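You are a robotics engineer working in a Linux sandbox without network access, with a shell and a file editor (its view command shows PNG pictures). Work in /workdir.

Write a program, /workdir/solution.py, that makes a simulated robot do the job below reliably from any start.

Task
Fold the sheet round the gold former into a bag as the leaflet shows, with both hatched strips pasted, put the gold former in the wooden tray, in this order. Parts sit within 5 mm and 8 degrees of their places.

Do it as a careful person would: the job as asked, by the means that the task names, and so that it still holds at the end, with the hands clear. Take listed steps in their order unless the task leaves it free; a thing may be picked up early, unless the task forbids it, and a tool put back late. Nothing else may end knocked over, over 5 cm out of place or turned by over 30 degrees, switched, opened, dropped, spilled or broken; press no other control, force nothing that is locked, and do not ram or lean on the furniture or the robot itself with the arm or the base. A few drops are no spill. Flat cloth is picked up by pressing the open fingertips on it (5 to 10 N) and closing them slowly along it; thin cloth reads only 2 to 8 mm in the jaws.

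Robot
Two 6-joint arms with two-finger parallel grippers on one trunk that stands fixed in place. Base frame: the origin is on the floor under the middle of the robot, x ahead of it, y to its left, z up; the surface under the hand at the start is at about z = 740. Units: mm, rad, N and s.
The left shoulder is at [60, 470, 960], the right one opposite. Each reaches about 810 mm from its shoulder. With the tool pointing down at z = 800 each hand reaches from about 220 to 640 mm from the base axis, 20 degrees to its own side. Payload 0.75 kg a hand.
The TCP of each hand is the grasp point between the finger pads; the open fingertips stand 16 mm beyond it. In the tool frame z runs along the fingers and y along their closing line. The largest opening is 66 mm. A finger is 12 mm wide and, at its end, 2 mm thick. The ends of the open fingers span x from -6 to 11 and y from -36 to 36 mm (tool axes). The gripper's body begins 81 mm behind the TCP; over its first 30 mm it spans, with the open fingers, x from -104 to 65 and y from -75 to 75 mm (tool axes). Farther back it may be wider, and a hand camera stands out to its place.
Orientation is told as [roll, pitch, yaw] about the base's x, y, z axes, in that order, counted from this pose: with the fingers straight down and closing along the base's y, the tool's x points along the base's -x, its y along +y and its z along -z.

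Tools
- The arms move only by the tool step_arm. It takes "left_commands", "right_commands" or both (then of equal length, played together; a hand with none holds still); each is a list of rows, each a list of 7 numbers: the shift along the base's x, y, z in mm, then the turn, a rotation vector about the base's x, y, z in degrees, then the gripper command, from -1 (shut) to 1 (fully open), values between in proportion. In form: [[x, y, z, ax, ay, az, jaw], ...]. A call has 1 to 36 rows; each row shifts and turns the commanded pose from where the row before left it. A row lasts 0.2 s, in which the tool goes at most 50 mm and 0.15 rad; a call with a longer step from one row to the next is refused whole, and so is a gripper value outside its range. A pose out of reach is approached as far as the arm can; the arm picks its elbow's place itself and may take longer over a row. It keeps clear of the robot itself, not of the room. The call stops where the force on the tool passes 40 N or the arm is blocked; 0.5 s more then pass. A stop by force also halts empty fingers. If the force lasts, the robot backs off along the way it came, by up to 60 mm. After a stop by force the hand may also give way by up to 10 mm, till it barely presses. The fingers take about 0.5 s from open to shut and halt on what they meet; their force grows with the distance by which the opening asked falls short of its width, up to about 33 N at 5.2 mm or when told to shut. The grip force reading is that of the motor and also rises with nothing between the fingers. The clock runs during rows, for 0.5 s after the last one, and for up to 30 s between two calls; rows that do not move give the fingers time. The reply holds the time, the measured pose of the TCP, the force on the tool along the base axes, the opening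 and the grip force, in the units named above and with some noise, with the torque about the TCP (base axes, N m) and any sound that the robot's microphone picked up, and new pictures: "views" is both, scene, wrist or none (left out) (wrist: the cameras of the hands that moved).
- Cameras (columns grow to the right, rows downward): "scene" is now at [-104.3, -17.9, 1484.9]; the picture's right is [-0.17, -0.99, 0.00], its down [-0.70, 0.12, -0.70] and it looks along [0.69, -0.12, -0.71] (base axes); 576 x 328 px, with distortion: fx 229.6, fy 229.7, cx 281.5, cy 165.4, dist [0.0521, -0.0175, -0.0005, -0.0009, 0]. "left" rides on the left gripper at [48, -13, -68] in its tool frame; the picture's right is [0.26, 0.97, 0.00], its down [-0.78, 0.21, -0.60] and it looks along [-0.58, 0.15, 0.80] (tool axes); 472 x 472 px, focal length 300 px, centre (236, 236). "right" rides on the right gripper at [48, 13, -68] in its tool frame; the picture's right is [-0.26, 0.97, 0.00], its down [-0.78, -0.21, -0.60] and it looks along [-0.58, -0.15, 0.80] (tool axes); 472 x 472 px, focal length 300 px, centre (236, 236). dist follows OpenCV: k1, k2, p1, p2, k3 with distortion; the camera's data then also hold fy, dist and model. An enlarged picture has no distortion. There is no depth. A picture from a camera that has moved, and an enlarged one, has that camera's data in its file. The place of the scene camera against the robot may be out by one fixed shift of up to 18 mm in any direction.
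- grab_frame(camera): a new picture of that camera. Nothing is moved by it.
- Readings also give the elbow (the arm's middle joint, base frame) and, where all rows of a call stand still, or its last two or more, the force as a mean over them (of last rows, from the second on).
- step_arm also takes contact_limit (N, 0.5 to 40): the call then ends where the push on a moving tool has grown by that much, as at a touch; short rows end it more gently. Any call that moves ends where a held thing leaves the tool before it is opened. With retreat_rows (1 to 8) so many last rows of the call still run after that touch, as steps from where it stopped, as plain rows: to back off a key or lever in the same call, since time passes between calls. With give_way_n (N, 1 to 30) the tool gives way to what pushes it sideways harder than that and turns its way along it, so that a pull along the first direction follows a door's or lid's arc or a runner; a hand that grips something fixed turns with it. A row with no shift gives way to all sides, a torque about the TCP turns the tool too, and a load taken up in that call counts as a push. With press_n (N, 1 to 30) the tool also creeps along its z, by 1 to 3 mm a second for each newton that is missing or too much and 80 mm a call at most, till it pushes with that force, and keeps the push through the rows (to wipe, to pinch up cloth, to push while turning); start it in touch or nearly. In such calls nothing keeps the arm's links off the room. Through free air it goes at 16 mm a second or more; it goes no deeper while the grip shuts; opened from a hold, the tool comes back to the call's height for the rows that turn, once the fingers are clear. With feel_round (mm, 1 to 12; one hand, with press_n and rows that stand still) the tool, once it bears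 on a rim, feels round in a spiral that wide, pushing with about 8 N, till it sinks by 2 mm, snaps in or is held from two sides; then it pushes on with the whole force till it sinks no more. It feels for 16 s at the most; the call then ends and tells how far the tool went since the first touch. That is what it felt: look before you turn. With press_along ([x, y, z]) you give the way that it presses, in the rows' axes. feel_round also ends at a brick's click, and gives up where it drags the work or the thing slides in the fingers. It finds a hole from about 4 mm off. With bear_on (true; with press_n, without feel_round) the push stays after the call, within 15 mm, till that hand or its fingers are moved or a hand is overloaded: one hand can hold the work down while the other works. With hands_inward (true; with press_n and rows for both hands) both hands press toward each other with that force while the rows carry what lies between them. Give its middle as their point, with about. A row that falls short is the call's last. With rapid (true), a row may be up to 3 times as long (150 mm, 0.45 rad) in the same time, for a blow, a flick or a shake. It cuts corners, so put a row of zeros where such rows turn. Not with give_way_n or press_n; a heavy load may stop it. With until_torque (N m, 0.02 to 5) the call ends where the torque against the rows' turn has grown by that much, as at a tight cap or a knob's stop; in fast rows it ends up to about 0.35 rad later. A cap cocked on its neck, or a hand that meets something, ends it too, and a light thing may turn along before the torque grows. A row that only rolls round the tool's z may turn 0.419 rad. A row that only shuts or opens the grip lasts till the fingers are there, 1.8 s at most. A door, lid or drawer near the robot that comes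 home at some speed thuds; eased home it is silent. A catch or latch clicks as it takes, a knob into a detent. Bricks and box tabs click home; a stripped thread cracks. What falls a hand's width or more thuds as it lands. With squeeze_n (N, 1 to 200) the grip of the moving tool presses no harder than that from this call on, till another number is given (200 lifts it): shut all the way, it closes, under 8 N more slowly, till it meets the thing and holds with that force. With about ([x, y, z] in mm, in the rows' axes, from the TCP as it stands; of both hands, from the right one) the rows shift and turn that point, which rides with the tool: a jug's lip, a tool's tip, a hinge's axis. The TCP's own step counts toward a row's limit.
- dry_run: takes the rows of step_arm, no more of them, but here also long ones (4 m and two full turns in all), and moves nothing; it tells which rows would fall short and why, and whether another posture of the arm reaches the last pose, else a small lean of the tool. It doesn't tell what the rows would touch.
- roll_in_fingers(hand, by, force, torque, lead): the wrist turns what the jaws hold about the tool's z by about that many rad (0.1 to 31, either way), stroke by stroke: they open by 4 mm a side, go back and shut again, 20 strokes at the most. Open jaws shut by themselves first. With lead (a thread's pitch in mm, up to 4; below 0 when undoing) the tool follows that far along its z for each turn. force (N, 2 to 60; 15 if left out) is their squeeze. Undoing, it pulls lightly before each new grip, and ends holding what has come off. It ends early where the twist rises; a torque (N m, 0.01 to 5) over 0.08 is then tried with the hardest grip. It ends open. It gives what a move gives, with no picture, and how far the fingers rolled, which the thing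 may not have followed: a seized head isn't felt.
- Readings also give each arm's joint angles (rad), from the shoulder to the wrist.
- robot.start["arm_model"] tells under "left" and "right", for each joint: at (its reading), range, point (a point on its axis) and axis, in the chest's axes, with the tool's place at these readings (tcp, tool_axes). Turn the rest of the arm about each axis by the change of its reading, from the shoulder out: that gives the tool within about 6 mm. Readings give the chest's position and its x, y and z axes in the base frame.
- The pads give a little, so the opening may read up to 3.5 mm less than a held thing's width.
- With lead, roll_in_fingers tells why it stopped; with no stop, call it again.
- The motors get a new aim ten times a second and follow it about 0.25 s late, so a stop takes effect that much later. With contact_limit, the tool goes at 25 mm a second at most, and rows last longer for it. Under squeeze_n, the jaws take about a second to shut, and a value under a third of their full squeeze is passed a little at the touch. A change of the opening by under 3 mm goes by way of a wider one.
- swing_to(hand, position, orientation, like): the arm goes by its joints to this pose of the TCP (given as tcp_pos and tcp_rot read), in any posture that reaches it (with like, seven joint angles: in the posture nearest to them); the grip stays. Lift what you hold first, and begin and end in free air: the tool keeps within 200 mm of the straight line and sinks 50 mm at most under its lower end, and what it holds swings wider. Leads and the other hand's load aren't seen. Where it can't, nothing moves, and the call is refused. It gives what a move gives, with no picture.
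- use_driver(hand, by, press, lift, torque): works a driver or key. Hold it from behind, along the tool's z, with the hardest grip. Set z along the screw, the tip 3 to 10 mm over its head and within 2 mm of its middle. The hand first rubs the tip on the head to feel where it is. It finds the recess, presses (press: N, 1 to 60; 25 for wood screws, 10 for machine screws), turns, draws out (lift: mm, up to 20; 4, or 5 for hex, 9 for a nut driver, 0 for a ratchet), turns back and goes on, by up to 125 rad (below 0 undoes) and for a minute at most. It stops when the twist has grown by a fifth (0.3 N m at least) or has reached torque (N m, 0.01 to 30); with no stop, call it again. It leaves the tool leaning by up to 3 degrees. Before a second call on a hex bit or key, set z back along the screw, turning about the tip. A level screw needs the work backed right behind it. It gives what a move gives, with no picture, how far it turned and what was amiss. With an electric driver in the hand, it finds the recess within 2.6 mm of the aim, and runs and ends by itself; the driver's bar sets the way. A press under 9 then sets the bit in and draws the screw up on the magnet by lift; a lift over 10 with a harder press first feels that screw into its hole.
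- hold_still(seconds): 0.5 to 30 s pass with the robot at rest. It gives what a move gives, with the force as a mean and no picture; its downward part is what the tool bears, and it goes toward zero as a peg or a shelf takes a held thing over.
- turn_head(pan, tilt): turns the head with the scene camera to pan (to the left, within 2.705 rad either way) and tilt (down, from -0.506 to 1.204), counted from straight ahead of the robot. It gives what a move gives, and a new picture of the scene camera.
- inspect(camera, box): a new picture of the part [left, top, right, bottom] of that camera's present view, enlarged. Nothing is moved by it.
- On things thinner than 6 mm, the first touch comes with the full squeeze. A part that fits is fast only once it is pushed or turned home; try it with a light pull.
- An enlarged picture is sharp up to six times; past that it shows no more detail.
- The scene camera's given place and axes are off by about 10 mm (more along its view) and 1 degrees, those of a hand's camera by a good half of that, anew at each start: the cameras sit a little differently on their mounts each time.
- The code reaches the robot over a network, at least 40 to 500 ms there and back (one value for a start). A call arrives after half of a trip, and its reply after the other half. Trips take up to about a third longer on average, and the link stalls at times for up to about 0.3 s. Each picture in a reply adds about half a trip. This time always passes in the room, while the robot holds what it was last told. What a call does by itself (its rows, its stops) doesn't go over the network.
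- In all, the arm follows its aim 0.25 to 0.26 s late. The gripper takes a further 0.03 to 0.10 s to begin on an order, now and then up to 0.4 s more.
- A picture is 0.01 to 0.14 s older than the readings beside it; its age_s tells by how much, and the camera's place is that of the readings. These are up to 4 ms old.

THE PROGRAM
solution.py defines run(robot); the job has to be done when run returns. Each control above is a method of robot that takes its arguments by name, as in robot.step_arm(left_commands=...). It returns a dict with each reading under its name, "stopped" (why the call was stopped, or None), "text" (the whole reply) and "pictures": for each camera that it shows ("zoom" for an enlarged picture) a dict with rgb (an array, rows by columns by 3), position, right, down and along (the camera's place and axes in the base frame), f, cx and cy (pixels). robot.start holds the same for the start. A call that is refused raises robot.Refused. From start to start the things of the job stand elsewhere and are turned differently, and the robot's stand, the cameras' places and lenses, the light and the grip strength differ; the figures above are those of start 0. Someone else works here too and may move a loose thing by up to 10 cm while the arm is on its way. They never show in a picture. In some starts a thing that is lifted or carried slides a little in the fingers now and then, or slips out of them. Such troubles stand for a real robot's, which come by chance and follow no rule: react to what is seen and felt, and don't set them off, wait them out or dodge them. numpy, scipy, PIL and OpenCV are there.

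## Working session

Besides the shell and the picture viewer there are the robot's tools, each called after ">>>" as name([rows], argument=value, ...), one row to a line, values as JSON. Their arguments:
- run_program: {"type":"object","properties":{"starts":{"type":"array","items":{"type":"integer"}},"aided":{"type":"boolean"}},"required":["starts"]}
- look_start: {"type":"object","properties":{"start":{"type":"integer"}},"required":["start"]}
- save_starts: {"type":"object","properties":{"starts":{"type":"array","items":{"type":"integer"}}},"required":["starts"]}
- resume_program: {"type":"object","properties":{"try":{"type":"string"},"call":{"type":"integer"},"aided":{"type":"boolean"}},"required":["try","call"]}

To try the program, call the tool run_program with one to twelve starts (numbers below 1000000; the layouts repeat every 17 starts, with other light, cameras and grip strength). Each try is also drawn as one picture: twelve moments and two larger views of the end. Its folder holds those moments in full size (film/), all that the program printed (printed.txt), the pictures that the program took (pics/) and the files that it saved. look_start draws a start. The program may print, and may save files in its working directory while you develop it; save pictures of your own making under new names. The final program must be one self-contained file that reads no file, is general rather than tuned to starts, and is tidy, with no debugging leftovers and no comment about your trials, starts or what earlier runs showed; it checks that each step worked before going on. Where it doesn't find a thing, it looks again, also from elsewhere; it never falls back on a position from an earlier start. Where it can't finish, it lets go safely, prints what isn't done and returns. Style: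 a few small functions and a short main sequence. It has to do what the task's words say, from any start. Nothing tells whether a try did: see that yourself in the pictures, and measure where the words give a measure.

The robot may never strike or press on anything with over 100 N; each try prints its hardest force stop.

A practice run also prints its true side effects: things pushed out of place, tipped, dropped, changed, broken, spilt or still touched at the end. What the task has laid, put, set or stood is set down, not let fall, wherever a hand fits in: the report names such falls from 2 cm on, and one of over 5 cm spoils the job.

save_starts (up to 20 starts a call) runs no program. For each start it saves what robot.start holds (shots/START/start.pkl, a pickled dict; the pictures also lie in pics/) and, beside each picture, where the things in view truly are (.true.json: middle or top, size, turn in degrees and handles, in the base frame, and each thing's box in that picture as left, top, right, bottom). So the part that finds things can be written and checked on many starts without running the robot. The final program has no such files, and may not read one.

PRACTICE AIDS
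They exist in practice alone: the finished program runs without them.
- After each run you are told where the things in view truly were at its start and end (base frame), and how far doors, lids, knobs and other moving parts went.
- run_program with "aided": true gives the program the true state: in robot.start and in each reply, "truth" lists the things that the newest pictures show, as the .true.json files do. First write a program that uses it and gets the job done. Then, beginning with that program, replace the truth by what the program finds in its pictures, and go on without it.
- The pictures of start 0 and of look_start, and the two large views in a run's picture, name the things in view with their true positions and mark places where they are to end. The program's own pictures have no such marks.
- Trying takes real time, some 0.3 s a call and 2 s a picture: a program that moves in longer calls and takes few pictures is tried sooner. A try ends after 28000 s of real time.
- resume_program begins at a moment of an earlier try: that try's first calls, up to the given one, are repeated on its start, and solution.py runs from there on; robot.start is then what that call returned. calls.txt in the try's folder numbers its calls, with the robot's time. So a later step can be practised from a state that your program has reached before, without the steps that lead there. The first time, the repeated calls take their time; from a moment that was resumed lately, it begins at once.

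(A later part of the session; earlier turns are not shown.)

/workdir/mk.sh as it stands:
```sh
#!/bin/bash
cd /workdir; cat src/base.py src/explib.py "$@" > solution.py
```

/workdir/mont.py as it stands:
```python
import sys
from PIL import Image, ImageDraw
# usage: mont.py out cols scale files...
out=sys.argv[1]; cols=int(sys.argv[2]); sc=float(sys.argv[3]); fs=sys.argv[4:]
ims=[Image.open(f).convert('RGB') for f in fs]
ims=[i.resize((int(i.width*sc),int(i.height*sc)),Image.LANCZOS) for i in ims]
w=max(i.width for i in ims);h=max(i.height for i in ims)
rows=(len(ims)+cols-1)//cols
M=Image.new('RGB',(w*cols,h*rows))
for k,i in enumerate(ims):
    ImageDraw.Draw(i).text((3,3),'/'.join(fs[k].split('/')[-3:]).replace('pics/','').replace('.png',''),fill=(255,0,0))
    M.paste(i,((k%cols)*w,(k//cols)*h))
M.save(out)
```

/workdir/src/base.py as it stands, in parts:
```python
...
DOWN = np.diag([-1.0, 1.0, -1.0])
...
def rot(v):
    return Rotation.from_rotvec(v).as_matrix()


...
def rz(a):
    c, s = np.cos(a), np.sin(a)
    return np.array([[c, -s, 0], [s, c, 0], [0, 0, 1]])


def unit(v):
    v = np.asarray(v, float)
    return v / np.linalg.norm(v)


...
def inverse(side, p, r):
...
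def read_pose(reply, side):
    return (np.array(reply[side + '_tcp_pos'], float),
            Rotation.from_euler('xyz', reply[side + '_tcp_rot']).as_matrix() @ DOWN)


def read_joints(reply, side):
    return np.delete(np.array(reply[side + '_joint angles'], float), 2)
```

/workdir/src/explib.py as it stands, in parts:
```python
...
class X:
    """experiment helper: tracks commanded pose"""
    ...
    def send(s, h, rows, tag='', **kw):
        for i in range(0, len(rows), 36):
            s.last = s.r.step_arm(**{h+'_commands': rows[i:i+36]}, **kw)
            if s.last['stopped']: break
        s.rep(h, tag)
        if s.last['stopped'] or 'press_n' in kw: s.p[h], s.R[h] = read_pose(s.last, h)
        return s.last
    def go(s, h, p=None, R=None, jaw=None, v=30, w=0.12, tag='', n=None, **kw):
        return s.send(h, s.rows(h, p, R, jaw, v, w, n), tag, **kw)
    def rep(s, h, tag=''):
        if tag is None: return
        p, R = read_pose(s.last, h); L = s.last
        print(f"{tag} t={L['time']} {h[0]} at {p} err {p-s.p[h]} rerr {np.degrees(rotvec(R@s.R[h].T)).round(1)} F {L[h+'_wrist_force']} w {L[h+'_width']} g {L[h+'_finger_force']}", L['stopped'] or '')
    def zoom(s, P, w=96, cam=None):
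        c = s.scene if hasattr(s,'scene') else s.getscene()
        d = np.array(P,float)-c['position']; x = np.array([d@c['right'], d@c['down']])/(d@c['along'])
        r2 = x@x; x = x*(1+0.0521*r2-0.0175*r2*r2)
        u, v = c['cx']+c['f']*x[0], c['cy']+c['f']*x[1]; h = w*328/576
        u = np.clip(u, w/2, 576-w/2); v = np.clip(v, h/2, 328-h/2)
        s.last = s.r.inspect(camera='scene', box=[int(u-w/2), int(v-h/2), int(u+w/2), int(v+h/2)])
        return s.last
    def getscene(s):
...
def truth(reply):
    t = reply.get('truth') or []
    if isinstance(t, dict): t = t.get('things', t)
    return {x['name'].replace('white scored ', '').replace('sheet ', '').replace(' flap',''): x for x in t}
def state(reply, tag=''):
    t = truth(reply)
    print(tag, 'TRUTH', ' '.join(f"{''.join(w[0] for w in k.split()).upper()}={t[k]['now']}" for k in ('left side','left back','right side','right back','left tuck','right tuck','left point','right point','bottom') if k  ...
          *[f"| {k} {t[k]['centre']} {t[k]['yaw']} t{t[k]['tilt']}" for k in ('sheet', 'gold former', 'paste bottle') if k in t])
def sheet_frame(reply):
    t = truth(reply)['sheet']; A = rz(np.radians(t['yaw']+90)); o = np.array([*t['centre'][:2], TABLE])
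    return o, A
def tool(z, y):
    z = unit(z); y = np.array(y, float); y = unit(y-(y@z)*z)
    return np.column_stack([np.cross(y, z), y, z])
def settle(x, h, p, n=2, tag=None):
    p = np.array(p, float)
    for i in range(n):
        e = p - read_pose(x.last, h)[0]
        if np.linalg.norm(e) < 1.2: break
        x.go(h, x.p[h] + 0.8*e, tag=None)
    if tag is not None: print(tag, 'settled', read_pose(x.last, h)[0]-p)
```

View /workdir/pics/m1.png

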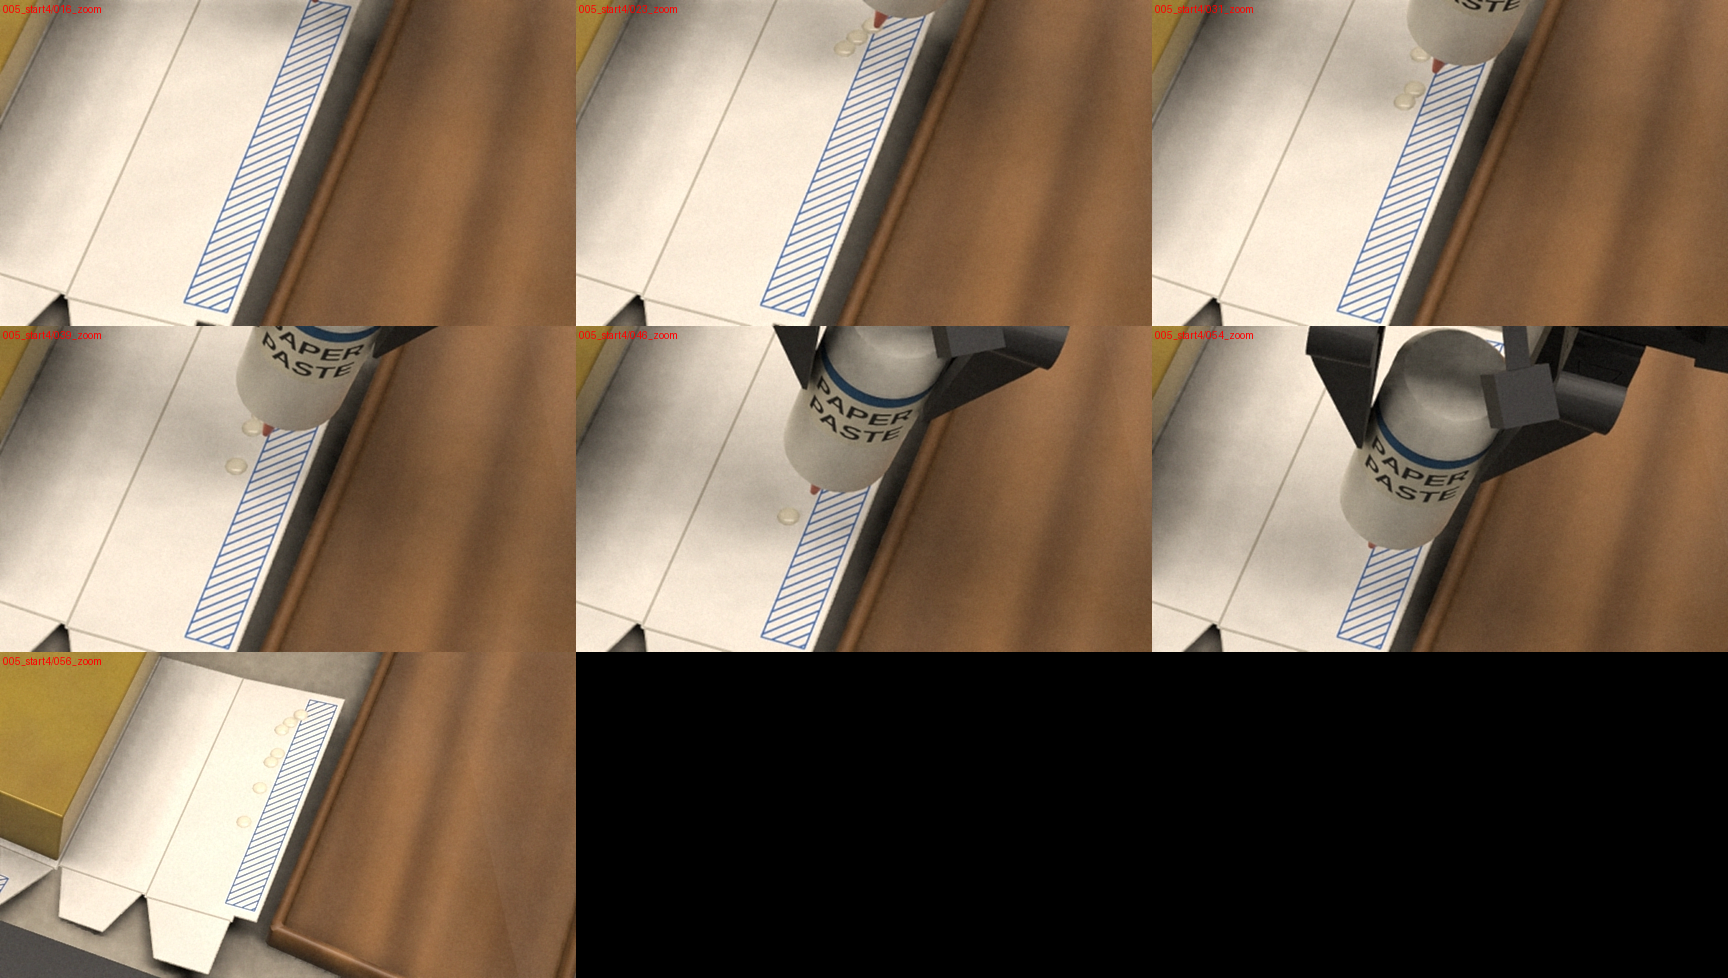

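```bash
cd /workdir; cat > exp/e3.py <<'E'
def run(robot):
    x = X(robot); o,A=sheet_frame(robot.start); W=lambda *p:o+A@np.array(p,float)
    b = np.array(truth(robot.start)['paste bottle']['centre'])
    h='left'
    x.go('right',[290,-250,1000],tag=None)
    x.go(h,[b[0],b[1],930],DOWN,tag=None)
    x.go(h,[b[0],b[1],855],v=10,tag=None)
    r=x.go(h,jaw=-1,squeeze_n=7,tag=None)
    x.go(h,[b[0],b[1],970],v=10,tag=None)
    x.go(h,W(-60,-36,200),tag=None)
    for v,f,sp,ht in ((-40,12,2,10),(-22,15,4,10),(-4,25,4,10),(14,15,2,25),(32,11,2,10)):
        p=W(-60,v,49+100+ht); x.go(h,p+[0,0,8],v=10,tag=None); settle(x,h,p)
        r=x.go(h,x.p[h]+A@[sp*30,0,0],n=30,squeeze_n=f)
        x.go(h,n=3,squeeze_n=7,tag=None)
    x.go(h,W(60,200,250),tag=None)
    x.zoom(W(0,0,49),110)
E
./mk.sh exp/e3.py
```

```text
(no output)
```

>>> run_program(starts=[4], aided=true)

```text
start 4: the program ran to its end; ended at 88 s after 33 calls; force stops 0; side effects: bg paste is still touched; picture: runs/006_start4/film.png
truly, at the start (base frame, mm): white scored sheet middle [348.0, 166.0, 740.0], turned -94.0 degrees; gold former middle [381.0, 163.0, 765.0], turned -94.0 degrees; tray top [399.0, -83.0, 745.0], turned -95.0 degrees; paste bottle middle [430.0, 430.0, 821.0], turned -90.0 degrees; white scored sheet right back flap middle [340.0, 36.0, 760.0], turned to 6.4 degrees (shut 90.0, open 0.0); white scored sheet right point flap middle [243.0, 45.0, 759.0], turned to -0.0 degrees (shut 90.0, open 0.0); white scored sheet left back flap middle [357.0, 293.0, 760.0], turned to 6.4 degrees (shut 90.0, open 0.0); white scored sheet right tuck flap middle [251.0, 97.0, 746.0], turned to -0.0 degrees (shut 90.0, open 0.0); white scored sheet right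 side flap middle [344.0, 90.0, 746.0], turned to 11.4 degrees (shut 90.0, open 0.0); wooden tray middle [399.0, -83.0, 750.0], turned -95.0 degrees; white scored sheet left point flap middle [261.0, 298.0, 759.0], turned to -0.0 degrees (shut 90.0, open 0.0); white scored sheet left side flap middle [354.0, 240.0, 745.0], turned to 11.4 degrees (shut 90.0, open 0.0); white scored sheet left tuck flap middle [261.0, 246.0, 745.0], turned to -0.0 degrees (shut 90.0, open 0.0); white scored sheet bottom flap middle [245.0, 173.0, 748.0], turned to 19.9 degrees (shut 90.0, open 0.0); leaflet middle [764.0, 250.0, 873.0], turned -101.0 degrees
truly, at the end (base frame, mm): white scored sheet middle [348.0, 166.0, 740.0], turned -94.0 degrees; gold former middle [381.0, 163.0, 765.0], turned -94.0 degrees; tray top [399.0, -83.0, 745.0], turned -95.0 degrees; paste bottle middle [422.0, 364.0, 943.0], turned -89.0 degrees; white scored sheet left back flap middle [357.0, 293.0, 760.0], turned to 6.4 degrees (shut 90.0, open 0.0); white scored sheet left side flap middle [354.0, 240.0, 745.0], turned to 11.4 degrees (shut 90.0, open 0.0); white scored sheet left point flap middle [261.0, 298.0, 759.0], turned to -0.0 degrees (shut 90.0, open 0.0); white scored sheet left tuck flap middle [261.0, 246.0, 745.0], turned to -0.0 degrees (shut 90.0, open 0.0); wooden tray middle [399.0, -83.0, 750.0], turned -95.0 degrees; white scored sheet bottom flap middle [245.0, 173.0, 748.0], turned to 19.9 degrees (shut 90.0, open 0.0); white scored sheet right side flap middle [344.0, 90.0, 746.0], turned to 11.4 degrees (shut 90.0, open 0.0); white scored sheet right back flap middle [340.0, 36.0, 760.0], turned to 6.4 degrees (shut 90.0, open 0.0); white scored sheet right point flap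 middle [243.0, 45.0, 759.0], turned to -0.0 degrees (shut 90.0, open 0.0); leaflet middle [764.0, 250.0, 873.0], turned -101.0 degrees; white scored sheet right tuck flap middle [251.0, 97.0, 746.0], turned to -0.0 degrees (shut 90.0, open 0.0)
truly, parts that move: white scored sheet right back flap turns from 90 (shut) to 0 (open) degrees: 6.4 at the start, 6.4 to 6.4 on the way, 6.4 at the end; white scored sheet right point flap turns from 90 (shut) to 0 (open) degrees: -0 at the start, -0 to -0 on the way, -0 at the end; white scored sheet left back flap turns from 90 (shut) to 0 (open) degrees: 6.4 at the start, 6.4 to 6.4 on the way, 6.4 at the end; white scored sheet right tuck flap turns from 90 (shut) to 0 (open) degrees: -0 at the start, -0 to -0 on the way, -0 at the end; white scored sheet right side flap turns from 90 (shut) to 0 (open) degrees: 11.4 at the start, 11.4 to 11.4 on the way, 11.4 at the end; white scored sheet left point flap turns from 90 (shut) to 0 (open) degrees: -0 at the start, -0 to -0 on the way, -0 at the end; white scored sheet left side flap turns from 90 (shut) to 0 (open) degrees: 11.4 at the start, 11.4 to 11.4 on the way, 11.4 at the end; white scored sheet left tuck flap turns from 90 (shut) to 0 (open) degrees: -0 at the start, -0 to -0 on the way, -0 at the end
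 t=27.8 l at [342.2 129.2 892.6] err [-2.94  4.65 -1.2 ] rerr [ 0.3 -0.4  0. ] F [-7.8, 8.4, -2.0] w 37.6 g 10.1 
 t=41.0 l at [403.4 137.8 907.2] err [-3.98  3.31 -1.4 ] rerr [ 0.3 -0.3  0. ] F [-9.3, 7.4, -2.2] w 37.2 g 14.3 
 t=55.3 l at [404.9 155.6 906.5] err [-3.58  2.02 -0.5 ] rerr [ 0.4 -0.4  0.1] F [-9.3, 7.4, -3.0] w 37.2 g 24.8 
 t=70.2 l at [345.9 180.8 920.6] err [-3.59  3.63  1.4 ] rerr [ 0.2 -0.3  0.2] F [-7.2, 7.2, -1.6] w 37.2 g 15.0 
 t=83.4 l at [347.9 198.4 904.5] err [-3.26  5.19  1.9 ] rerr [ 0.4 -0.3  0.2] F [-7.1, 5.9, -3.1] w 37.6 g 10.2
```

```bash
cd /workdir; python3 mont.py pics/m1.png 1 1.5 runs/006_start4/pics/*zoom.png
```

```text
(no output)
```

View /workdir/pics/m1.png

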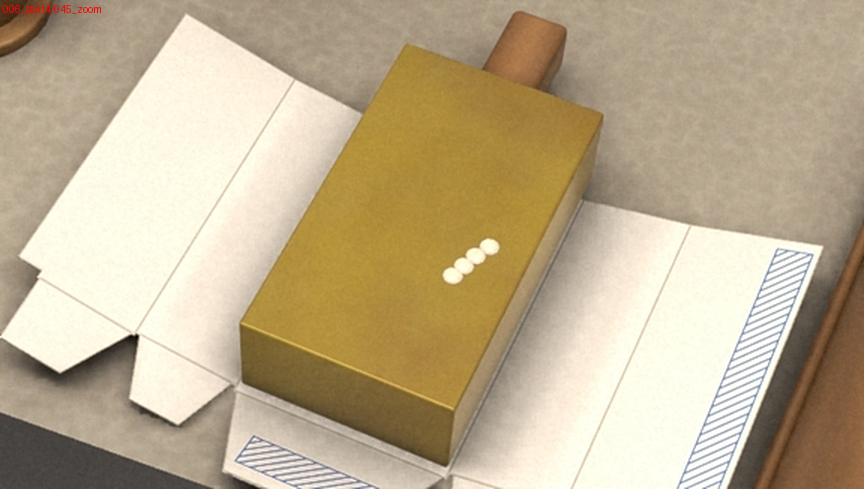

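```bash
cd /workdir; python3 - <<'E'
s=open('src/explib.py').read()
s=s.replace("        s.rep(h, tag)\n        if s.last['stopped']","        s.rep(h, tag); s.log.append((h,s.last['time'],s.p[h],s.R[h],read_joints(s.last,h),read_pose(s.last,h),s.last[h+'_wrist_force'],s.last[h+'_wrist_torque'],len(rows),s.last['stopped']))\n        if s.last['stopped']")
open('src/explib.py','w').write(s)
E
cat > exp/e4.py <<'E'
def run(robot):
    x = X(robot); o,A=sheet_frame(robot.start); W=lambda *p:o+A@np.array(p,float)
    b = np.array(truth(robot.start)['paste bottle']['centre'])
    h='left'
    x.go('right',[290,-250,1000],tag=None)
    x.go(h,[b[0],b[1],930],DOWN,tag=None)
    x.go(h,[b[0],b[1],855],v=10,tag=None)
    r=x.go(h,jaw=-1,squeeze_n=200,tag=None)
    x.go(h,[b[0],b[1],970],v=10,tag=None)
    x.go(h,W(-60,30,200),tag=None)
    x.go(h,W(-60,30,49+100+6),v=5,tag=None)
    for i in range(8):
        x.go(h,x.p[h]+A@[12,0,-1.5],n=5,tag=None)
        t=truth(x.zoom(W(-20,20,55),80)); print(i,read_pose(x.last,h)[0],t['paste bottle']['foot_top_z'],t['paste bottle']['tilt'],x.last[h+'_wrist_force'])
    x.go(h,x.p[h]+[0,0,50],tag=None)
    x.go(h,W(-60,-150,160),tag=None)
    x.go(h,W(-60,-158,92),v=5)
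    state(x.zoom(W(0,-148,15),96))
    x.go(h,W(70,-158,92),v=5)
    state(x.zoom(W(0,-148,15),96))
    x.go(h,x.p[h]+[0,0,100],tag=None)
    x.go(h,W(60,200,250),tag=None)
    state(x.zoom(W(0,-60,30),130))
E
./mk.sh exp/e4.py
```

```text
(no output)
```

>>> run_program(starts=[4], aided=true)

```text
start 4: the program crashed; ended at 21 s after 9 calls; force stops 0; side effects: bg paste is still touched; picture: runs/007_start4/film.png
truly, at the start (base frame, mm): white scored sheet middle [348.0, 166.0, 740.0], turned -94.0 degrees; gold former middle [381.0, 163.0, 765.0], turned -94.0 degrees; tray top [399.0, -83.0, 745.0], turned -95.0 degrees; paste bottle middle [430.0, 430.0, 821.0], turned -90.0 degrees; white scored sheet right back flap middle [340.0, 36.0, 760.0], turned to 6.4 degrees (shut 90.0, open 0.0); white scored sheet right point flap middle [243.0, 45.0, 759.0], turned to -0.0 degrees (shut 90.0, open 0.0); white scored sheet left back flap middle [357.0, 293.0, 760.0], turned to 6.4 degrees (shut 90.0, open 0.0); white scored sheet right tuck flap middle [251.0, 97.0, 746.0], turned to -0.0 degrees (shut 90.0, open 0.0); white scored sheet right side flap middle [344.0, 90.0, 746.0], turned to 11.4 degrees (shut 90.0, open 0.0); wooden tray middle [399.0, -83.0, 750.0], turned -95.0 degrees; white scored sheet left point flap middle [261.0, 298.0, 759.0], turned to -0.0 degrees (shut 90.0, open 0.0); white scored sheet left side flap middle [354.0, 240.0, 745.0], turned to 11.4 degrees (shut 90.0, open 0.0); white scored sheet left tuck flap middle [261.0, 246.0, 745.0], turned to -0.0 degrees (shut 90.0, open 0.0); white scored sheet bottom flap middle [245.0, 173.0, 748.0], turned to 19.9 degrees (shut 90.0, open 0.0); leaflet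 middle [764.0, 250.0, 873.0], turned -101.0 degrees
truly, at the end (base frame, mm): white scored sheet middle [348.0, 166.0, 740.0], turned -94.0 degrees; gold former middle [381.0, 163.0, 765.0], turned -94.0 degrees; tray top [399.0, -83.0, 745.0], turned -95.0 degrees; paste bottle middle [299.0, 203.0, 858.0], turned -89.0 degrees; white scored sheet bottom flap middle [245.0, 173.0, 748.0], turned to 19.9 degrees (shut 90.0, open 0.0); white scored sheet left tuck flap middle [261.0, 246.0, 745.0], turned to -0.0 degrees (shut 90.0, open 0.0); white scored sheet left side flap middle [354.0, 240.0, 745.0], turned to 11.4 degrees (shut 90.0, open 0.0); white scored sheet left point flap middle [261.0, 298.0, 759.0], turned to -0.0 degrees (shut 90.0, open 0.0); white scored sheet left back flap middle [357.0, 293.0, 760.0], turned to 6.4 degrees (shut 90.0, open 0.0); white scored sheet right tuck flap middle [251.0, 97.0, 746.0], turned to -0.0 degrees (shut 90.0, open 0.0); white scored sheet right side flap middle [344.0, 90.0, 746.0], turned to 11.4 degrees (shut 90.0, open 0.0); white scored sheet right point flap middle [243.0, 45.0, 759.0], turned to -0.0 degrees (shut 90.0, open 0.0); white scored sheet right back flap middle [340.0, 36.0, 760.0], turned to 6.4 degrees (shut 90.0, open 0.0); wooden tray middle [399.0, -83.0, 750.0], turned -95.0 degrees
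truly, parts that move: white scored sheet right back flap turns from 90 (shut) to 0 (open) degrees: 6.4 at the start, 6.4 to 6.4 on the way, 6.4 at the end; white scored sheet right point flap turns from 90 (shut) to 0 (open) degrees: -0 at the start, -0 to -0 on the way, -0 at the end; white scored sheet left back flap turns from 90 (shut) to 0 (open) degrees: 6.4 at the start, 6.4 to 6.4 on the way, 6.4 at the end; white scored sheet right tuck flap turns from 90 (shut) to 0 (open) degrees: -0 at the start, -0 to -0 on the way, -0 at the end; white scored sheet right side flap turns from 90 (shut) to 0 (open) degrees: 11.4 at the start, 11.4 to 11.4 on the way, 11.4 at the end; white scored sheet left point flap turns from 90 (shut) to 0 (open) degrees: -0 at the start, -0 to -0 on the way, -0 at the end; white scored sheet left side flap turns from 90 (shut) to 0 (open) degrees: 11.4 at the start, 11.4 to 11.4 on the way, 11.4 at the end; white scored sheet left tuck flap turns from 90 (shut) to 0 (open) degrees: -0 at the start, -0 to -0 on the way, -0 at the end
Traceback (most recent call last):
  File "solution.py", line 157, in run
    t=truth(x.zoom(W(-20,20,55),80)); print(i,read_pose(x.last,h)[0],t['paste bottle']['foot_top_z'],t['paste bottle']['tilt'],x.last[h+'_wrist_force'])
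                                              ~~~~~~~~~^^^^^^^^^^
  File "solution.py", line 74, in read_pose
    return (np.array(reply[side + '_tcp_pos'], float),
                     ~~~~~^^^^^^^^^^^^^^^^^^^
KeyError: 'left_tcp_pos'
```

```bash
cd /workdir; python3 - <<'E'
s=open('src/explib.py').read()
s=s.replace("        s.last = s.r.inspect(camera='scene', box=[int(u-w/2), int(v-h/2), int(u+w/2), int(v+h/2)])\n        return s.last","        return s.r.inspect(camera='scene', box=[int(u-w/2), int(v-h/2), int(u+w/2), int(v+h/2)])")
open('src/explib.py','w').write(s)
E
cat >> exp/e4.py <<'E'
    # friction data
    rng=np.random.default_rng(0)
    x.go(h,[b[0],b[1],980],tag=None); settle(x,h,[b[0],b[1],970]); x.go(h,x.p[h]+[0,0,-115],v=8); x.go(h,jaw=1,tag=None); x.go(h,x.p[h]+[0,0,130],tag=None)
    x.log=[]
    for h in ('left','right'):
        sg=1 if h=='left' else -1
        for k in range(8):
            x.go(h,[rng.uniform(280,480),sg*rng.uniform(0,250),rng.uniform(900,950)],rz(rng.uniform(-1.5,1.5)-sg*.7)@rot([-sg*rng.uniform(0,.5),rng.uniform(-.5,.2),0])@DOWN,tag=None)
            for j in range(3):
                d=unit(rng.normal(size=3))*rng.choice([3,6,12])
                for i in range(3): x.go(h,x.p[h]+d,n=int(rng.choice([1,3])),tag=None)
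            x.go(h,n=10,tag=None)
        x.go(h,[300,sg*350,1050],DOWN,tag=None)
    pickle.dump(x.log,open('fr.pkl','wb'))
E
./mk.sh exp/e4.py
```

```text
(no output)
```

>>> run_program(starts=[4], aided=true)

```text
start 4: the program ran to its end; ended at 372 s after 216 calls; force stops 0; side effects: none; picture: runs/008_start4/film.png
truly, at the start (base frame, mm): white scored sheet middle [348.0, 166.0, 740.0], turned -94.0 degrees; gold former middle [381.0, 163.0, 765.0], turned -94.0 degrees; tray top [399.0, -83.0, 745.0], turned -95.0 degrees; paste bottle middle [430.0, 430.0, 821.0], turned -90.0 degrees; white scored sheet right back flap middle [340.0, 36.0, 760.0], turned to 6.4 degrees (shut 90.0, open 0.0); white scored sheet right point flap middle [243.0, 45.0, 759.0], turned to -0.0 degrees (shut 90.0, open 0.0); white scored sheet left back flap middle [357.0, 293.0, 760.0], turned to 6.4 degrees (shut 90.0, open 0.0); white scored sheet right tuck flap middle [251.0, 97.0, 746.0], turned to -0.0 degrees (shut 90.0, open 0.0); white scored sheet right side flap middle [344.0, 90.0, 746.0], turned to 11.4 degrees (shut 90.0, open 0.0); wooden tray middle [399.0, -83.0, 750.0], turned -95.0 degrees; white scored sheet left point flap middle [261.0, 298.0, 759.0], turned to -0.0 degrees (shut 90.0, open 0.0); white scored sheet left side flap middle [354.0, 240.0, 745.0], turned to 11.4 degrees (shut 90.0, open 0.0); white scored sheet left tuck flap middle [261.0, 246.0, 745.0], turned to -0.0 degrees (shut 90.0, open 0.0); white scored sheet bottom flap middle [245.0, 173.0, 748.0], turned to 19.9 degrees (shut 90.0, open 0.0); leaflet middle [764.0, 250.0, 873.0], turned -101.0 degrees
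truly, at the end (base frame, mm): white scored sheet middle [348.0, 165.0, 740.0], turned -94.0 degrees; gold former middle [382.0, 163.0, 765.0], turned -94.0 degrees; tray top [399.0, -83.0, 745.0], turned -95.0 degrees; white scored sheet left point flap middle [261.0, 298.0, 759.0], turned to -0.0 degrees (shut 90.0, open 0.0); white scored sheet left back flap middle [358.0, 293.0, 760.0], turned to 6.4 degrees (shut 90.0, open 0.0); white scored sheet left tuck flap middle [261.0, 246.0, 745.0], turned to -0.0 degrees (shut 90.0, open 0.0); white scored sheet left side flap middle [354.0, 240.0, 745.0], turned to 11.4 degrees (shut 90.0, open 0.0); white scored sheet bottom flap middle [246.0, 172.0, 748.0], turned to 19.9 degrees (shut 90.0, open 0.0); wooden tray middle [399.0, -83.0, 750.0], turned -95.0 degrees; white scored sheet right tuck flap middle [251.0, 96.0, 742.0], turned to 0.1 degrees (shut 90.0, open 0.0)
truly, parts that move: white scored sheet right back flap turns from 90 (shut) to 0 (open) degrees: 6.4 at the start, -0.3 to 6.4 on the way, 3.7 at the end; white scored sheet right point flap turns from 90 (shut) to 0 (open) degrees: -0 at the start, -0 to 0.4 on the way, 0.4 at the end; white scored sheet left back flap turns from 90 (shut) to 0 (open) degrees: 6.4 at the start, 6.4 to 6.4 on the way, 6.4 at the end; white scored sheet right tuck flap turns from 90 (shut) to 0 (open) degrees: -0 at the start, -0 to 0.1 on the way, 0.1 at the end; white scored sheet right side flap turns from 90 (shut) to 0 (open) degrees: 11.4 at the start, 0 to 11.4 on the way, 4.2 at the end; white scored sheet left point flap turns from 90 (shut) to 0 (open) degrees: -0 at the start, -0 to -0 on the way, -0 at the end; white scored sheet left side flap turns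 from 90 (shut) to 0 (open) degrees: 11.4 at the start, 11.4 to 11.4 on the way, 11.4 at the end; white scored sheet left tuck flap turns from 90 (shut) to 0 (open) degrees: -0 at the start, -0 to -0 on the way, -0 at the end
0 [297.3 202.7 894.2] [793.0, 923.0] 6 [-6.4, 6.3, -0.7]
1 [309.9 201.2 892.3] [791.0, 921.0] 6 [-6.7, 5.9, -1.9]
2 [321.  199.9 890.7] [790.0, 919.0] 6 [-7.1, 6.0, -1.6]
3 [334.8 198.  889.6] [789.0, 919.0] 6 [-6.7, 7.3, -1.3]
4 [346.5 197.1 888.2] [787.0, 917.0] 6 [-7.0, 5.6, -1.9]
5 [357.6 195.7 888. ] [787.0, 917.0] 6 [-8.4, 6.1, 1.0]
6 [370.2 194.5 888.1] [787.0, 916.0] 5 [-8.6, 7.5, 4.1]
7 [382.8 194.2 888.1] [788.0, 916.0] 3 [-7.7, 6.6, 5.1]
 t=46.4 l at [277.8  13.2 838. ] err [0.68 0.63 6.  ] rerr [ 0.1 -0.7  0. ] F [0.0, 1.6, 9.2] w 37.2 g 25.7 
 TRUTH LS=11.4 LB=6.4 RS=0.0 RB=-0.3 LT=-0.0 RT=0.1 LP=-0.0 RP=0.4 B=19.9 | sheet [348.0, 165.0, 740.0] -94.0 t0 | gold former [381.0, 163.0, 765.0] -94.0 t0 | paste bottle [275.0, 16.0, 804.0] -92.0 t4
 t=53.2 l at [401.7   4.7 829.3] err [-5.11  1.2  -2.7 ] rerr [ 0.3 -0.4 -0.2] F [-13.0, 15.1, 1.6] w 37.2 g 25.5 
 TRUTH LS=11.4 LB=6.4 RS=0.0 RB=-0.1 LT=-0.0 RT=0.1 LP=-0.0 RP=0.4 B=19.9 | sheet [348.0, 165.0, 740.0] -94.0 t0 | gold former [382.0, 163.0, 765.0] -94.0 t0 | paste bottle [390.0, 7.0, 798.0] -97.0 t27
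 TRUTH LS=11.4 LB=6.4 RS=4.2 RB=3.7 LT=-0.0 RT=0.1 LP=-0.0 RP=0.4 B=19.9 | sheet [348.0, 165.0, 740.0] -94.0 t0 | gold former [382.0, 163.0, 765.0] -94.0 t0 | paste bottle [411.0, 358.0, 949.0] -97.0 t27
 t=67.9 l at [434.4 430.7 872.7] err [ 4.16  0.54 11.86] rerr [-0.4 -1.8 -0. ] F [4.3, 1.7, 12.9] w 36.8 g 25.2
```

```bash
cd /workdir; python3 mont.py pics/m1.png 4 0.8 runs/008_start4/pics/*zoom.png; ls runs/008_start4
```

```text
calls.txt
film
film.png
fr.pkl
pics
printed.txt
solution.py
```

View /workdir/pics/m1.png

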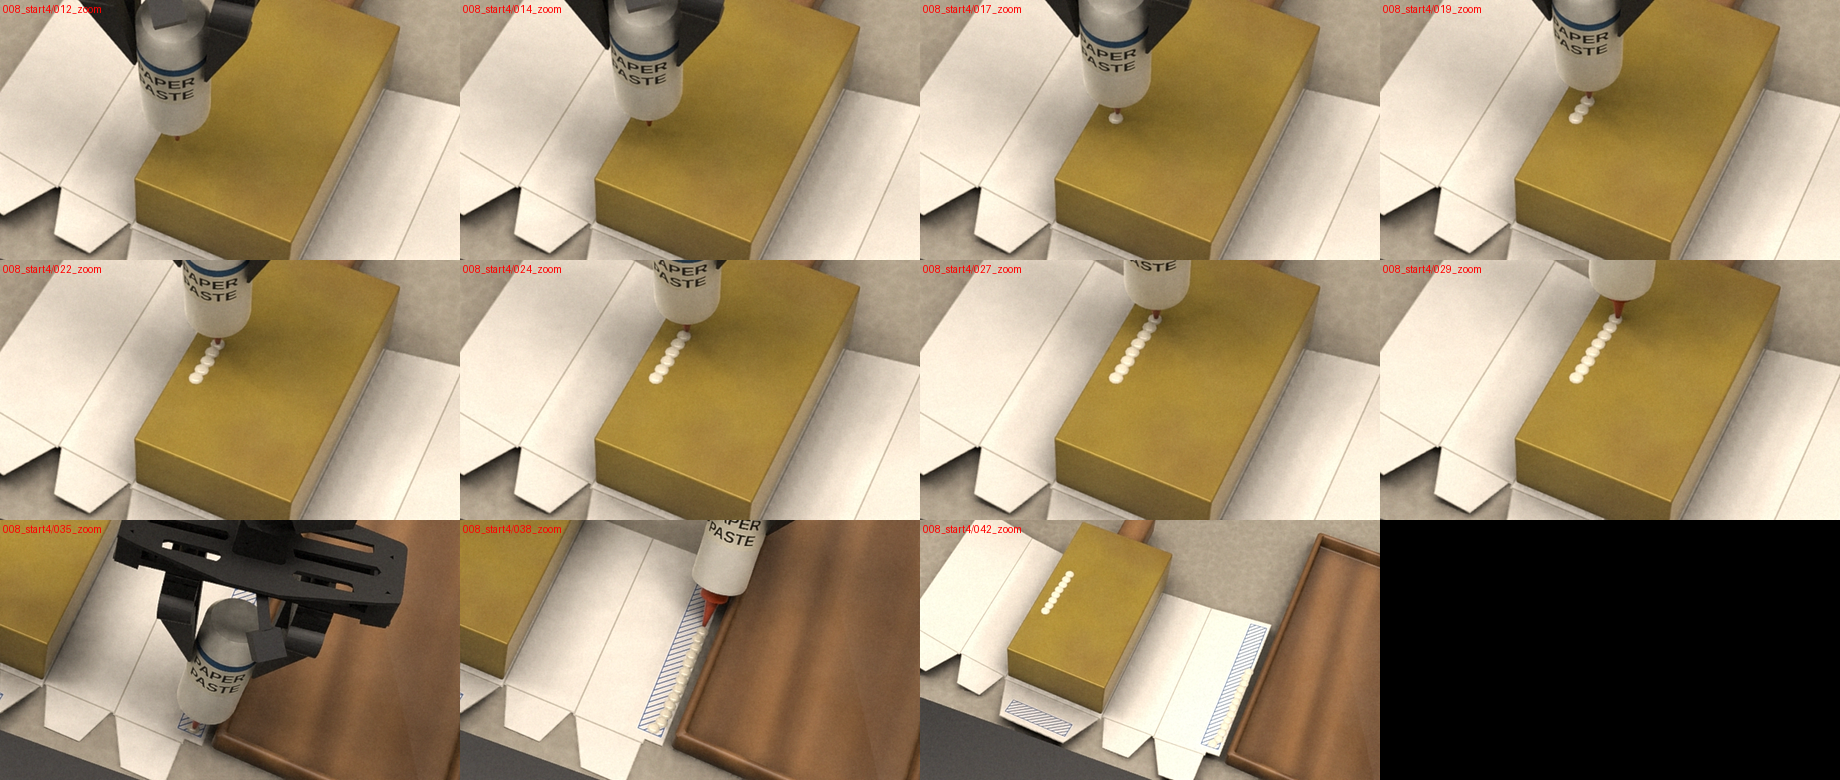

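```bash
cd /workdir
cat > fr.py <<'E'
import pickle,sys
exec(open('src/base.py').read())
np.set_printoptions(precision=0,suppress=True,linewidth=200,formatter={'float':lambda v:'%5.0f'%v})
L=pickle.load(open('runs/008_start4/fr.pkl','rb'))
pq=None
for k,(h,t,p,R,q,(pm,Rm),F,T,n,st) in enumerate(L):
    qc=inverse(h,p,R)
    if qc is None: print('none');continue
    if pq is not None and (k<34 or 89<k<101): print(h[0],n,'dcmd',(qc-pq)*1e3,'err',(q-qc)*1e3,'p',pm-p)
    pq=qc
E
python3 fr.py
```

```text
none
none
none
none
none
none
none
none
none
none
none
l 3 dcmd [   27   -15    13     3    -4    26] err [  -97  -150   185   -47   -34    97] p [   -2    62     4]
l 3 dcmd [   28   -14    11     3    -4    27] err [  -97  -156   189   -50   -33    99] p [   -2    63     4]
l 1 dcmd [   28   -13     9     3    -4    27] err [  -92  -160   193   -51   -29   104] p [   -2    63     5]
l 1 dcmd [   -6   -18    18    -1     2    -6] err [  -86  -160   185   -50   -33   110] p [   -3    60     5]
l 1 dcmd [   -6   -18    17    -1     2    -6] err [  -90  -158   178   -50   -28   109] p [   -2    59     5]
l 1 dcmd [   -6   -18    17    -1     3    -6] err [  -92  -157   177   -49   -25   105] p [   -2    60     5]
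l 3 dcmd [   -8   -27    -2    -3    29     0] err [  -93  -156   178   -46   -21   104] p [   -5    60     3]
l 1 dcmd [   -8   -26    -3    -3    30    -0] err [  -99  -159   180   -47   -15   100] p [   -6    62     2]
l 1 dcmd [   -9   -25    -5    -3    31    -0] err [ -100  -159   175   -47    -9    97] p [   -6    62     2]
l 10 dcmd [    0     0     0     0     0     0] err [ -102  -160   171   -47    -7    97] p [   -5    62     4]
l 8 dcmd [   63   442  -475  -301  -197   962] err [  -58  -167   249   -56   -59   148] p [   -7    66     7]
l 1 dcmd [   -6     0    -2     1     2    -6] err [  -52  -164   242   -59   -62   157] p [   -7    62     8]
l 3 dcmd [   -6     0    -2     1     2    -6] err [  -53  -164   239   -60   -62   158] p [   -6    62     8]
l 3 dcmd [   -6     1    -3     1     2    -6] err [  -53  -165   240   -61   -61   157] p [   -7    62     8]
l 1 dcmd [    6    38   -75    -0    37     5] err [  -57  -173   256   -60   -70   152] p [   -5    65     9]
l 3 dcmd [    6    41   -80    -0    40     4] err [  -58  -177   267   -60   -77   149] p [   -4    65     9]
l 3 dcmd [    5    44   -87    -0    43     4] err [  -57  -182   285   -60   -87   147] p [   -3    65     8]
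l 1 dcmd [   22    -7    24    -3   -17    23] err [  -58  -175   271   -57   -79   147] p [   -1    64     8]
l 3 dcmd [   22    -5    22    -3   -16    23] err [  -52  -169   268   -57   -77   154] p [   -3    62     6]
l 1 dcmd [   22    -4    20    -3   -15    23] err [  -53  -165   264   -58   -70   155] p [   -2    63     4]
l 10 dcmd [    0     0     0     0     0     0] err [  -51  -165   271   -58   -74   157] p [   -4    64     3]
l 18 dcmd [ -239   170  -268   528   444 -2306] err [ -100  -213   359    10  -118    40] p [   -6    62     8]
none
none
none
none
none
none
none
none
none
none
none
none
none
none
none
none
none
none
none
none
none
none
r 3 dcmd [   20    34   -33    -2    -9    19] err [   -7   -31    13     3    18     1] p [   -4    -4     7]
r 3 dcmd [   19    34   -34    -3    -8    19] err [   -9   -29    13     6    16    -1] p [   -4    -4     7]
r 3 dcmd [   18    34   -35    -3    -6    19] err [   -7   -28    14     7    15    -0] p [   -4    -4     7]
r 3 dcmd [    3    -7    11     1    -5     1] err [   -7   -21     2     5    15     1] p [   -1    -2     8]
r 3 dcmd [    3    -7    11     1    -5     1] err [   -5   -13    -2     4    16     4] p [   -1    -1     6]
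r 1 dcmd [    3    -7    11     1    -5     1] err [   -6    -6     1     3    17     3] p [   -1    -2     2]
r 3 dcmd [  -15   -35    12    -9    27     2] err [   -1     3    -2     6     6     3] p [   -1     0    -0]
r 3 dcmd [  -15   -35    10    -9    28     1] err [   -2     6    -3     7     5     3] p [   -0     0    -1]
r 1 dcmd [  -16   -35     8    -8    30     1] err [   -2     5    -2     8     5     3] p [   -0     1    -1]
r 10 dcmd [    0     0     0     0     0     0] err [   -3     3    -0     6     7     3] p [   -1    -0    -0]
r 20 dcmd [  132   661  -858     1   684 -2064] err [   -5    14   -31    12    51    19] p [   -1    -1     5]
none
none
none
none
none
none
none
none
none
none
none
```

```bash
cd /workdir; cat > exp/e5.py <<'E'
def run(robot):
    x = X(robot); o,A=sheet_frame(robot.start); W=lambda *p:o+A@np.array(p,float)
    def tip(h,p,R,**kw): return x.go(h,p-16*R[:,2],R,**kw)
    def T(sg,t): 
        t=np.radians(t); return A@tool([0,-sg*np.sin(t),-np.cos(t)],[sg,0,0])
    x.go('right',[290,-200,1000],tag=None)
    for h,sg in (('left',1),('right',-1)):
        tip(h,W(-20,sg*175,170),T(sg,30),jaw=-0.2,tag=None)
        tip(h,W(-20,sg*172,40),T(sg,30),v=15,tag=None)
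        tip(h,W(-20,sg*166,14),T(sg,30),v=5)
        state(x.zoom(W(0,sg*90,40),130))
        for k,(v,z,t) in enumerate(((150,10,30),(132,35,30),(110,62,30),(80,80,30),(50,80,30),(25,70,20),(15,50,10))):
            tip(h,W(-20,sg*v,z),T(sg,t),v=5,tag=None)
            if k in (1,3,4,6): state(x.zoom(W(0,sg*50,40),130))
        x.rep(h)
        tip(h,W(-20,sg*15,130),T(sg,10),v=8,tag=None)
        state(x.zoom(W(0,sg*50,40),130))
        tip(h,W(-20,sg*220,220),T(sg,20),tag=None)
        robot.hold_still(seconds=20)
        state(x.zoom(W(0,sg*50,40),130))
E
./mk.sh exp/e5.py
```

```text
(no output)
```

>>> run_program(starts=[4], aided=true)

```text
start 4: the program ran to its end; ended at 111 s after 41 calls; force stops 0; side effects: none; picture: runs/009_start4/film.png
truly, at the start (base frame, mm): white scored sheet middle [348.0, 166.0, 740.0], turned -94.0 degrees; gold former middle [381.0, 163.0, 765.0], turned -94.0 degrees; tray top [399.0, -83.0, 745.0], turned -95.0 degrees; paste bottle middle [430.0, 430.0, 821.0], turned -90.0 degrees; white scored sheet right back flap middle [340.0, 36.0, 760.0], turned to 6.4 degrees (shut 90.0, open 0.0); white scored sheet right point flap middle [243.0, 45.0, 759.0], turned to -0.0 degrees (shut 90.0, open 0.0); white scored sheet left back flap middle [357.0, 293.0, 760.0], turned to 6.4 degrees (shut 90.0, open 0.0); white scored sheet right tuck flap middle [251.0, 97.0, 746.0], turned to -0.0 degrees (shut 90.0, open 0.0); white scored sheet right side flap middle [344.0, 90.0, 746.0], turned to 11.4 degrees (shut 90.0, open 0.0); wooden tray middle [399.0, -83.0, 750.0], turned -95.0 degrees; white scored sheet left point flap middle [261.0, 298.0, 759.0], turned to -0.0 degrees (shut 90.0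, open 0.0); white scored sheet left side flap middle [354.0, 240.0, 745.0], turned to 11.4 degrees (shut 90.0, open 0.0); white scored sheet left tuck flap middle [261.0, 246.0, 745.0], turned to -0.0 degrees (shut 90.0, open 0.0); white scored sheet bottom flap middle [245.0, 173.0, 748.0], turned to 19.9 degrees (shut 90.0, open 0.0); leaflet middle [764.0, 250.0, 873.0], turned -101.0 degrees
truly, at the end (base frame, mm): white scored sheet middle [360.0, 153.0, 740.0], turned -89.0 degrees; gold former middle [393.0, 154.0, 765.0], turned -89.0 degrees; tray top [397.0, -71.0, 745.0], turned -99.0 degrees; paste bottle middle [431.0, 431.0, 821.0], turned -89.0 degrees; white scored sheet right point flap middle [267.0, 24.0, 761.0], turned to 1.4 degrees (shut 90.0, open 0.0); white scored sheet right back flap middle [364.0, 24.0, 760.0], turned to -8.7 degrees (shut 90.0, open 0.0); wooden tray middle [397.0, -71.0, 750.0], turned -99.0 degrees; white scored sheet left back flap middle [358.0, 258.0, 799.0], turned to 11.5 degrees (shut 90.0, open 0.0); white scored sheet right tuck flap middle [270.0, 76.0, 748.0], turned to -0.0 degrees (shut 90.0, open 0.0); white scored sheet right side flap middle [363.0, 79.0, 748.0], turned to 17.4 degrees (shut 90.0, open 0.0); white scored sheet left point flap middle [262.0, 254.0, 797.0], turned to -0.0 degrees (shut 90.0, open 0.0); white scored sheet left side flap middle [360.0, 222.0, 757.0], turned to 42.5 degrees (shut 90.0, open 0.0); white scored sheet bottom flap middle [257.0, 151.0, 748.0], turned to 19.9 degrees (shut 90.0, open 0.0); white scored sheet left tuck flap middle [266.0, 219.0, 757.0], turned to -0.0 degrees (shut 90.0, open 0.0)
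truly, parts that move: white scored sheet right back flap turns from 90 (shut) to 0 (open) degrees: 6.4 at the start, -22.7 to 6.4 on the way, -8.7 at the end; white scored sheet right point flap turns from 90 (shut) to 0 (open) degrees: -0 at the start, -0 to 1.5 on the way, 1.4 at the end; white scored sheet left back flap turns from 90 (shut) to 0 (open) degrees: 6.4 at the start, 6.4 to 23.7 on the way, 11.5 at the end; white scored sheet right tuck flap turns from 90 (shut) to 0 (open) degrees: -0 at the start, -0 to -0 on the way, -0 at the end; white scored sheet right side flap turns from 90 (shut) to 0 (open) degrees: 11.4 at the start, 11.4 to 22.8 on the way, 17.4 at the end; white scored sheet left point flap turns from 90 (shut) to 0 (open) degrees: -0 at the start, -0 to -0 on the way, -0 at the end; white scored sheet left side flap turns from 90 (shut) to 0 (open) degrees: 11.4 at the start, 10.5 to 90.8 on the way, 42.5 at the end; white scored sheet left tuck flap turns from 90 (shut) to 0 (open) degrees: -0 at the start, -0 to -0 on the way, -0 at the end
.0 t0 | gold former [384.0, 141.0, 765.0] -88.0 t0 | paste bottle [431.0, 431.0, 821.0] -89.0 t0
 TRUTH LS=90.8 LB=15.0 RS=12.6 RB=6.4 LT=-0.0 RT=-0.0 LP=-0.0 RP=0.0 B=19.9 | sheet [351.0, 136.0, 740.0] -86.0 t0 | gold former [384.0, 138.0, 765.0] -86.0 t0 | paste bottle [431.0, 431.0, 821.0] -89.0 t0
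 t=29.1 l at [327.  189.2 810.1] err [-2.29  4.07  4.34] rerr [-0.7  0.9  0.2] F [-5.5, 6.9, 1.3] w 26.0 g 0.1 
 TRUTH LS=43.9 LB=11.6 RS=12.7 RB=6.4 LT=-0.0 RT=-0.0 LP=-0.0 RP=0.0 B=19.9 | sheet [351.0, 136.0, 740.0] -86.0 t0 | gold former [384.0, 138.0, 765.0] -86.0 t0 | paste bottle [431.0, 431.0, 821.0] -89.0 t0
 TRUTH LS=43.9 LB=11.6 RS=12.7 RB=6.4 LT=-0.0 RT=-0.0 LP=-0.0 RP=0.0 B=19.9 | sheet [351.0, 136.0, 740.0] -86.0 t0 | gold former [384.0, 138.0, 765.0] -86.0 t0 | paste bottle [431.0, 431.0, 821.0] -89.0 t0
 t=66.4 r at [314.3 -11.1 777.9] err [-1.61 -4.92 10.04] rerr [0.2 1.5 0.6] F [-4.0, -9.0, 8.4] w 26.4 g 1.0 
 TRUTH LS=43.8 LB=11.6 RS=22.6 RB=-22.4 LT=-0.0 RT=-0.0 LP=-0.0 RP=1.5 B=19.9 | sheet [351.0, 136.0, 741.0] -86.0 t0 | gold former [385.0, 138.0, 765.0] -86.0 t0 | paste bottle [431.0, 431.0, 821.0] -89.0 t0
 TRUTH LS=42.5 LB=11.5 RS=17.4 RB=-8.7 LT=-0.0 RT=-0.0 LP=-0.0 RP=1.4 B=19.9 | sheet [360.0, 153.0, 740.0] -89.0 t0 | gold former [393.0, 154.0, 765.0] -89.0 t0 | paste bottle [431.0, 431.0, 821.0] -89.0 t0
 TRUTH LS=42.5 LB=11.5 RS=17.4 RB=-8.7 LT=-0.0 RT=-0.0 LP=-0.0 RP=1.4 B=19.9 | sheet [360.0, 153.0, 740.0] -89.0 t0 | gold former [393.0, 154.0, 765.0] -89.0 t0 | paste bottle [431.0, 431.0, 821.0] -89.0 t0
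 TRUTH LS=42.5 LB=11.5 RS=17.4 RB=-8.7 LT=-0.0 RT=-0.0 LP=-0.0 RP=1.4 B=19.9 | sheet [360.0, 153.0, 740.0] -89.0 t0 | gold former [393.0, 154.0, 765.0] -89.0 t0 | paste bottle [431.0, 431.0, 821.0] -89.0 t0
 TRUTH LS=42.5 LB=11.5 RS=17.4 RB=-8.7 LT=-0.0 RT=-0.0 LP=-0.0 RP=1.4 B=19.9 | sheet [360.0, 153.0, 740.0] -89.0 t0 | gold former [393.0, 154.0, 765.0] -89.0 t0 | paste bottle [431.0, 431.0, 821.0] -89.0 t0
 t=83.9 r at [324.9 132.2 819.2] err [ -1.91 -17.46  13.44] rerr [8.  1.1 0.1] F [-1.3, -4.0, 1.0] w 26.0 g 0.1 
 TRUTH LS=42.5 LB=11.5 RS=17.4 RB=-8.7 LT=-0.0 RT=-0.0 LP=-0.0 RP=1.4 B=19.9 | sheet [360.0, 153.0, 740.0] -89.0 t0 | gold former [393.0, 154.0, 765.0] -89.0 t0 | paste bottle [431.0, 431.0, 821.0] -89.0 t0
 TRUTH LS=42.5 LB=11.5 RS=17.4 RB=-8.7 LT=-0.0 RT=-0.0 LP=-0.0 RP=1.4 B=19.9 | sheet [360.0, 153.0, 740.0] -89.0 t0 | gold former [393.0, 154.0, 765.0] -89.0 t0 | paste bottle [431.0, 431.0, 821.0] -89.0 t0
```

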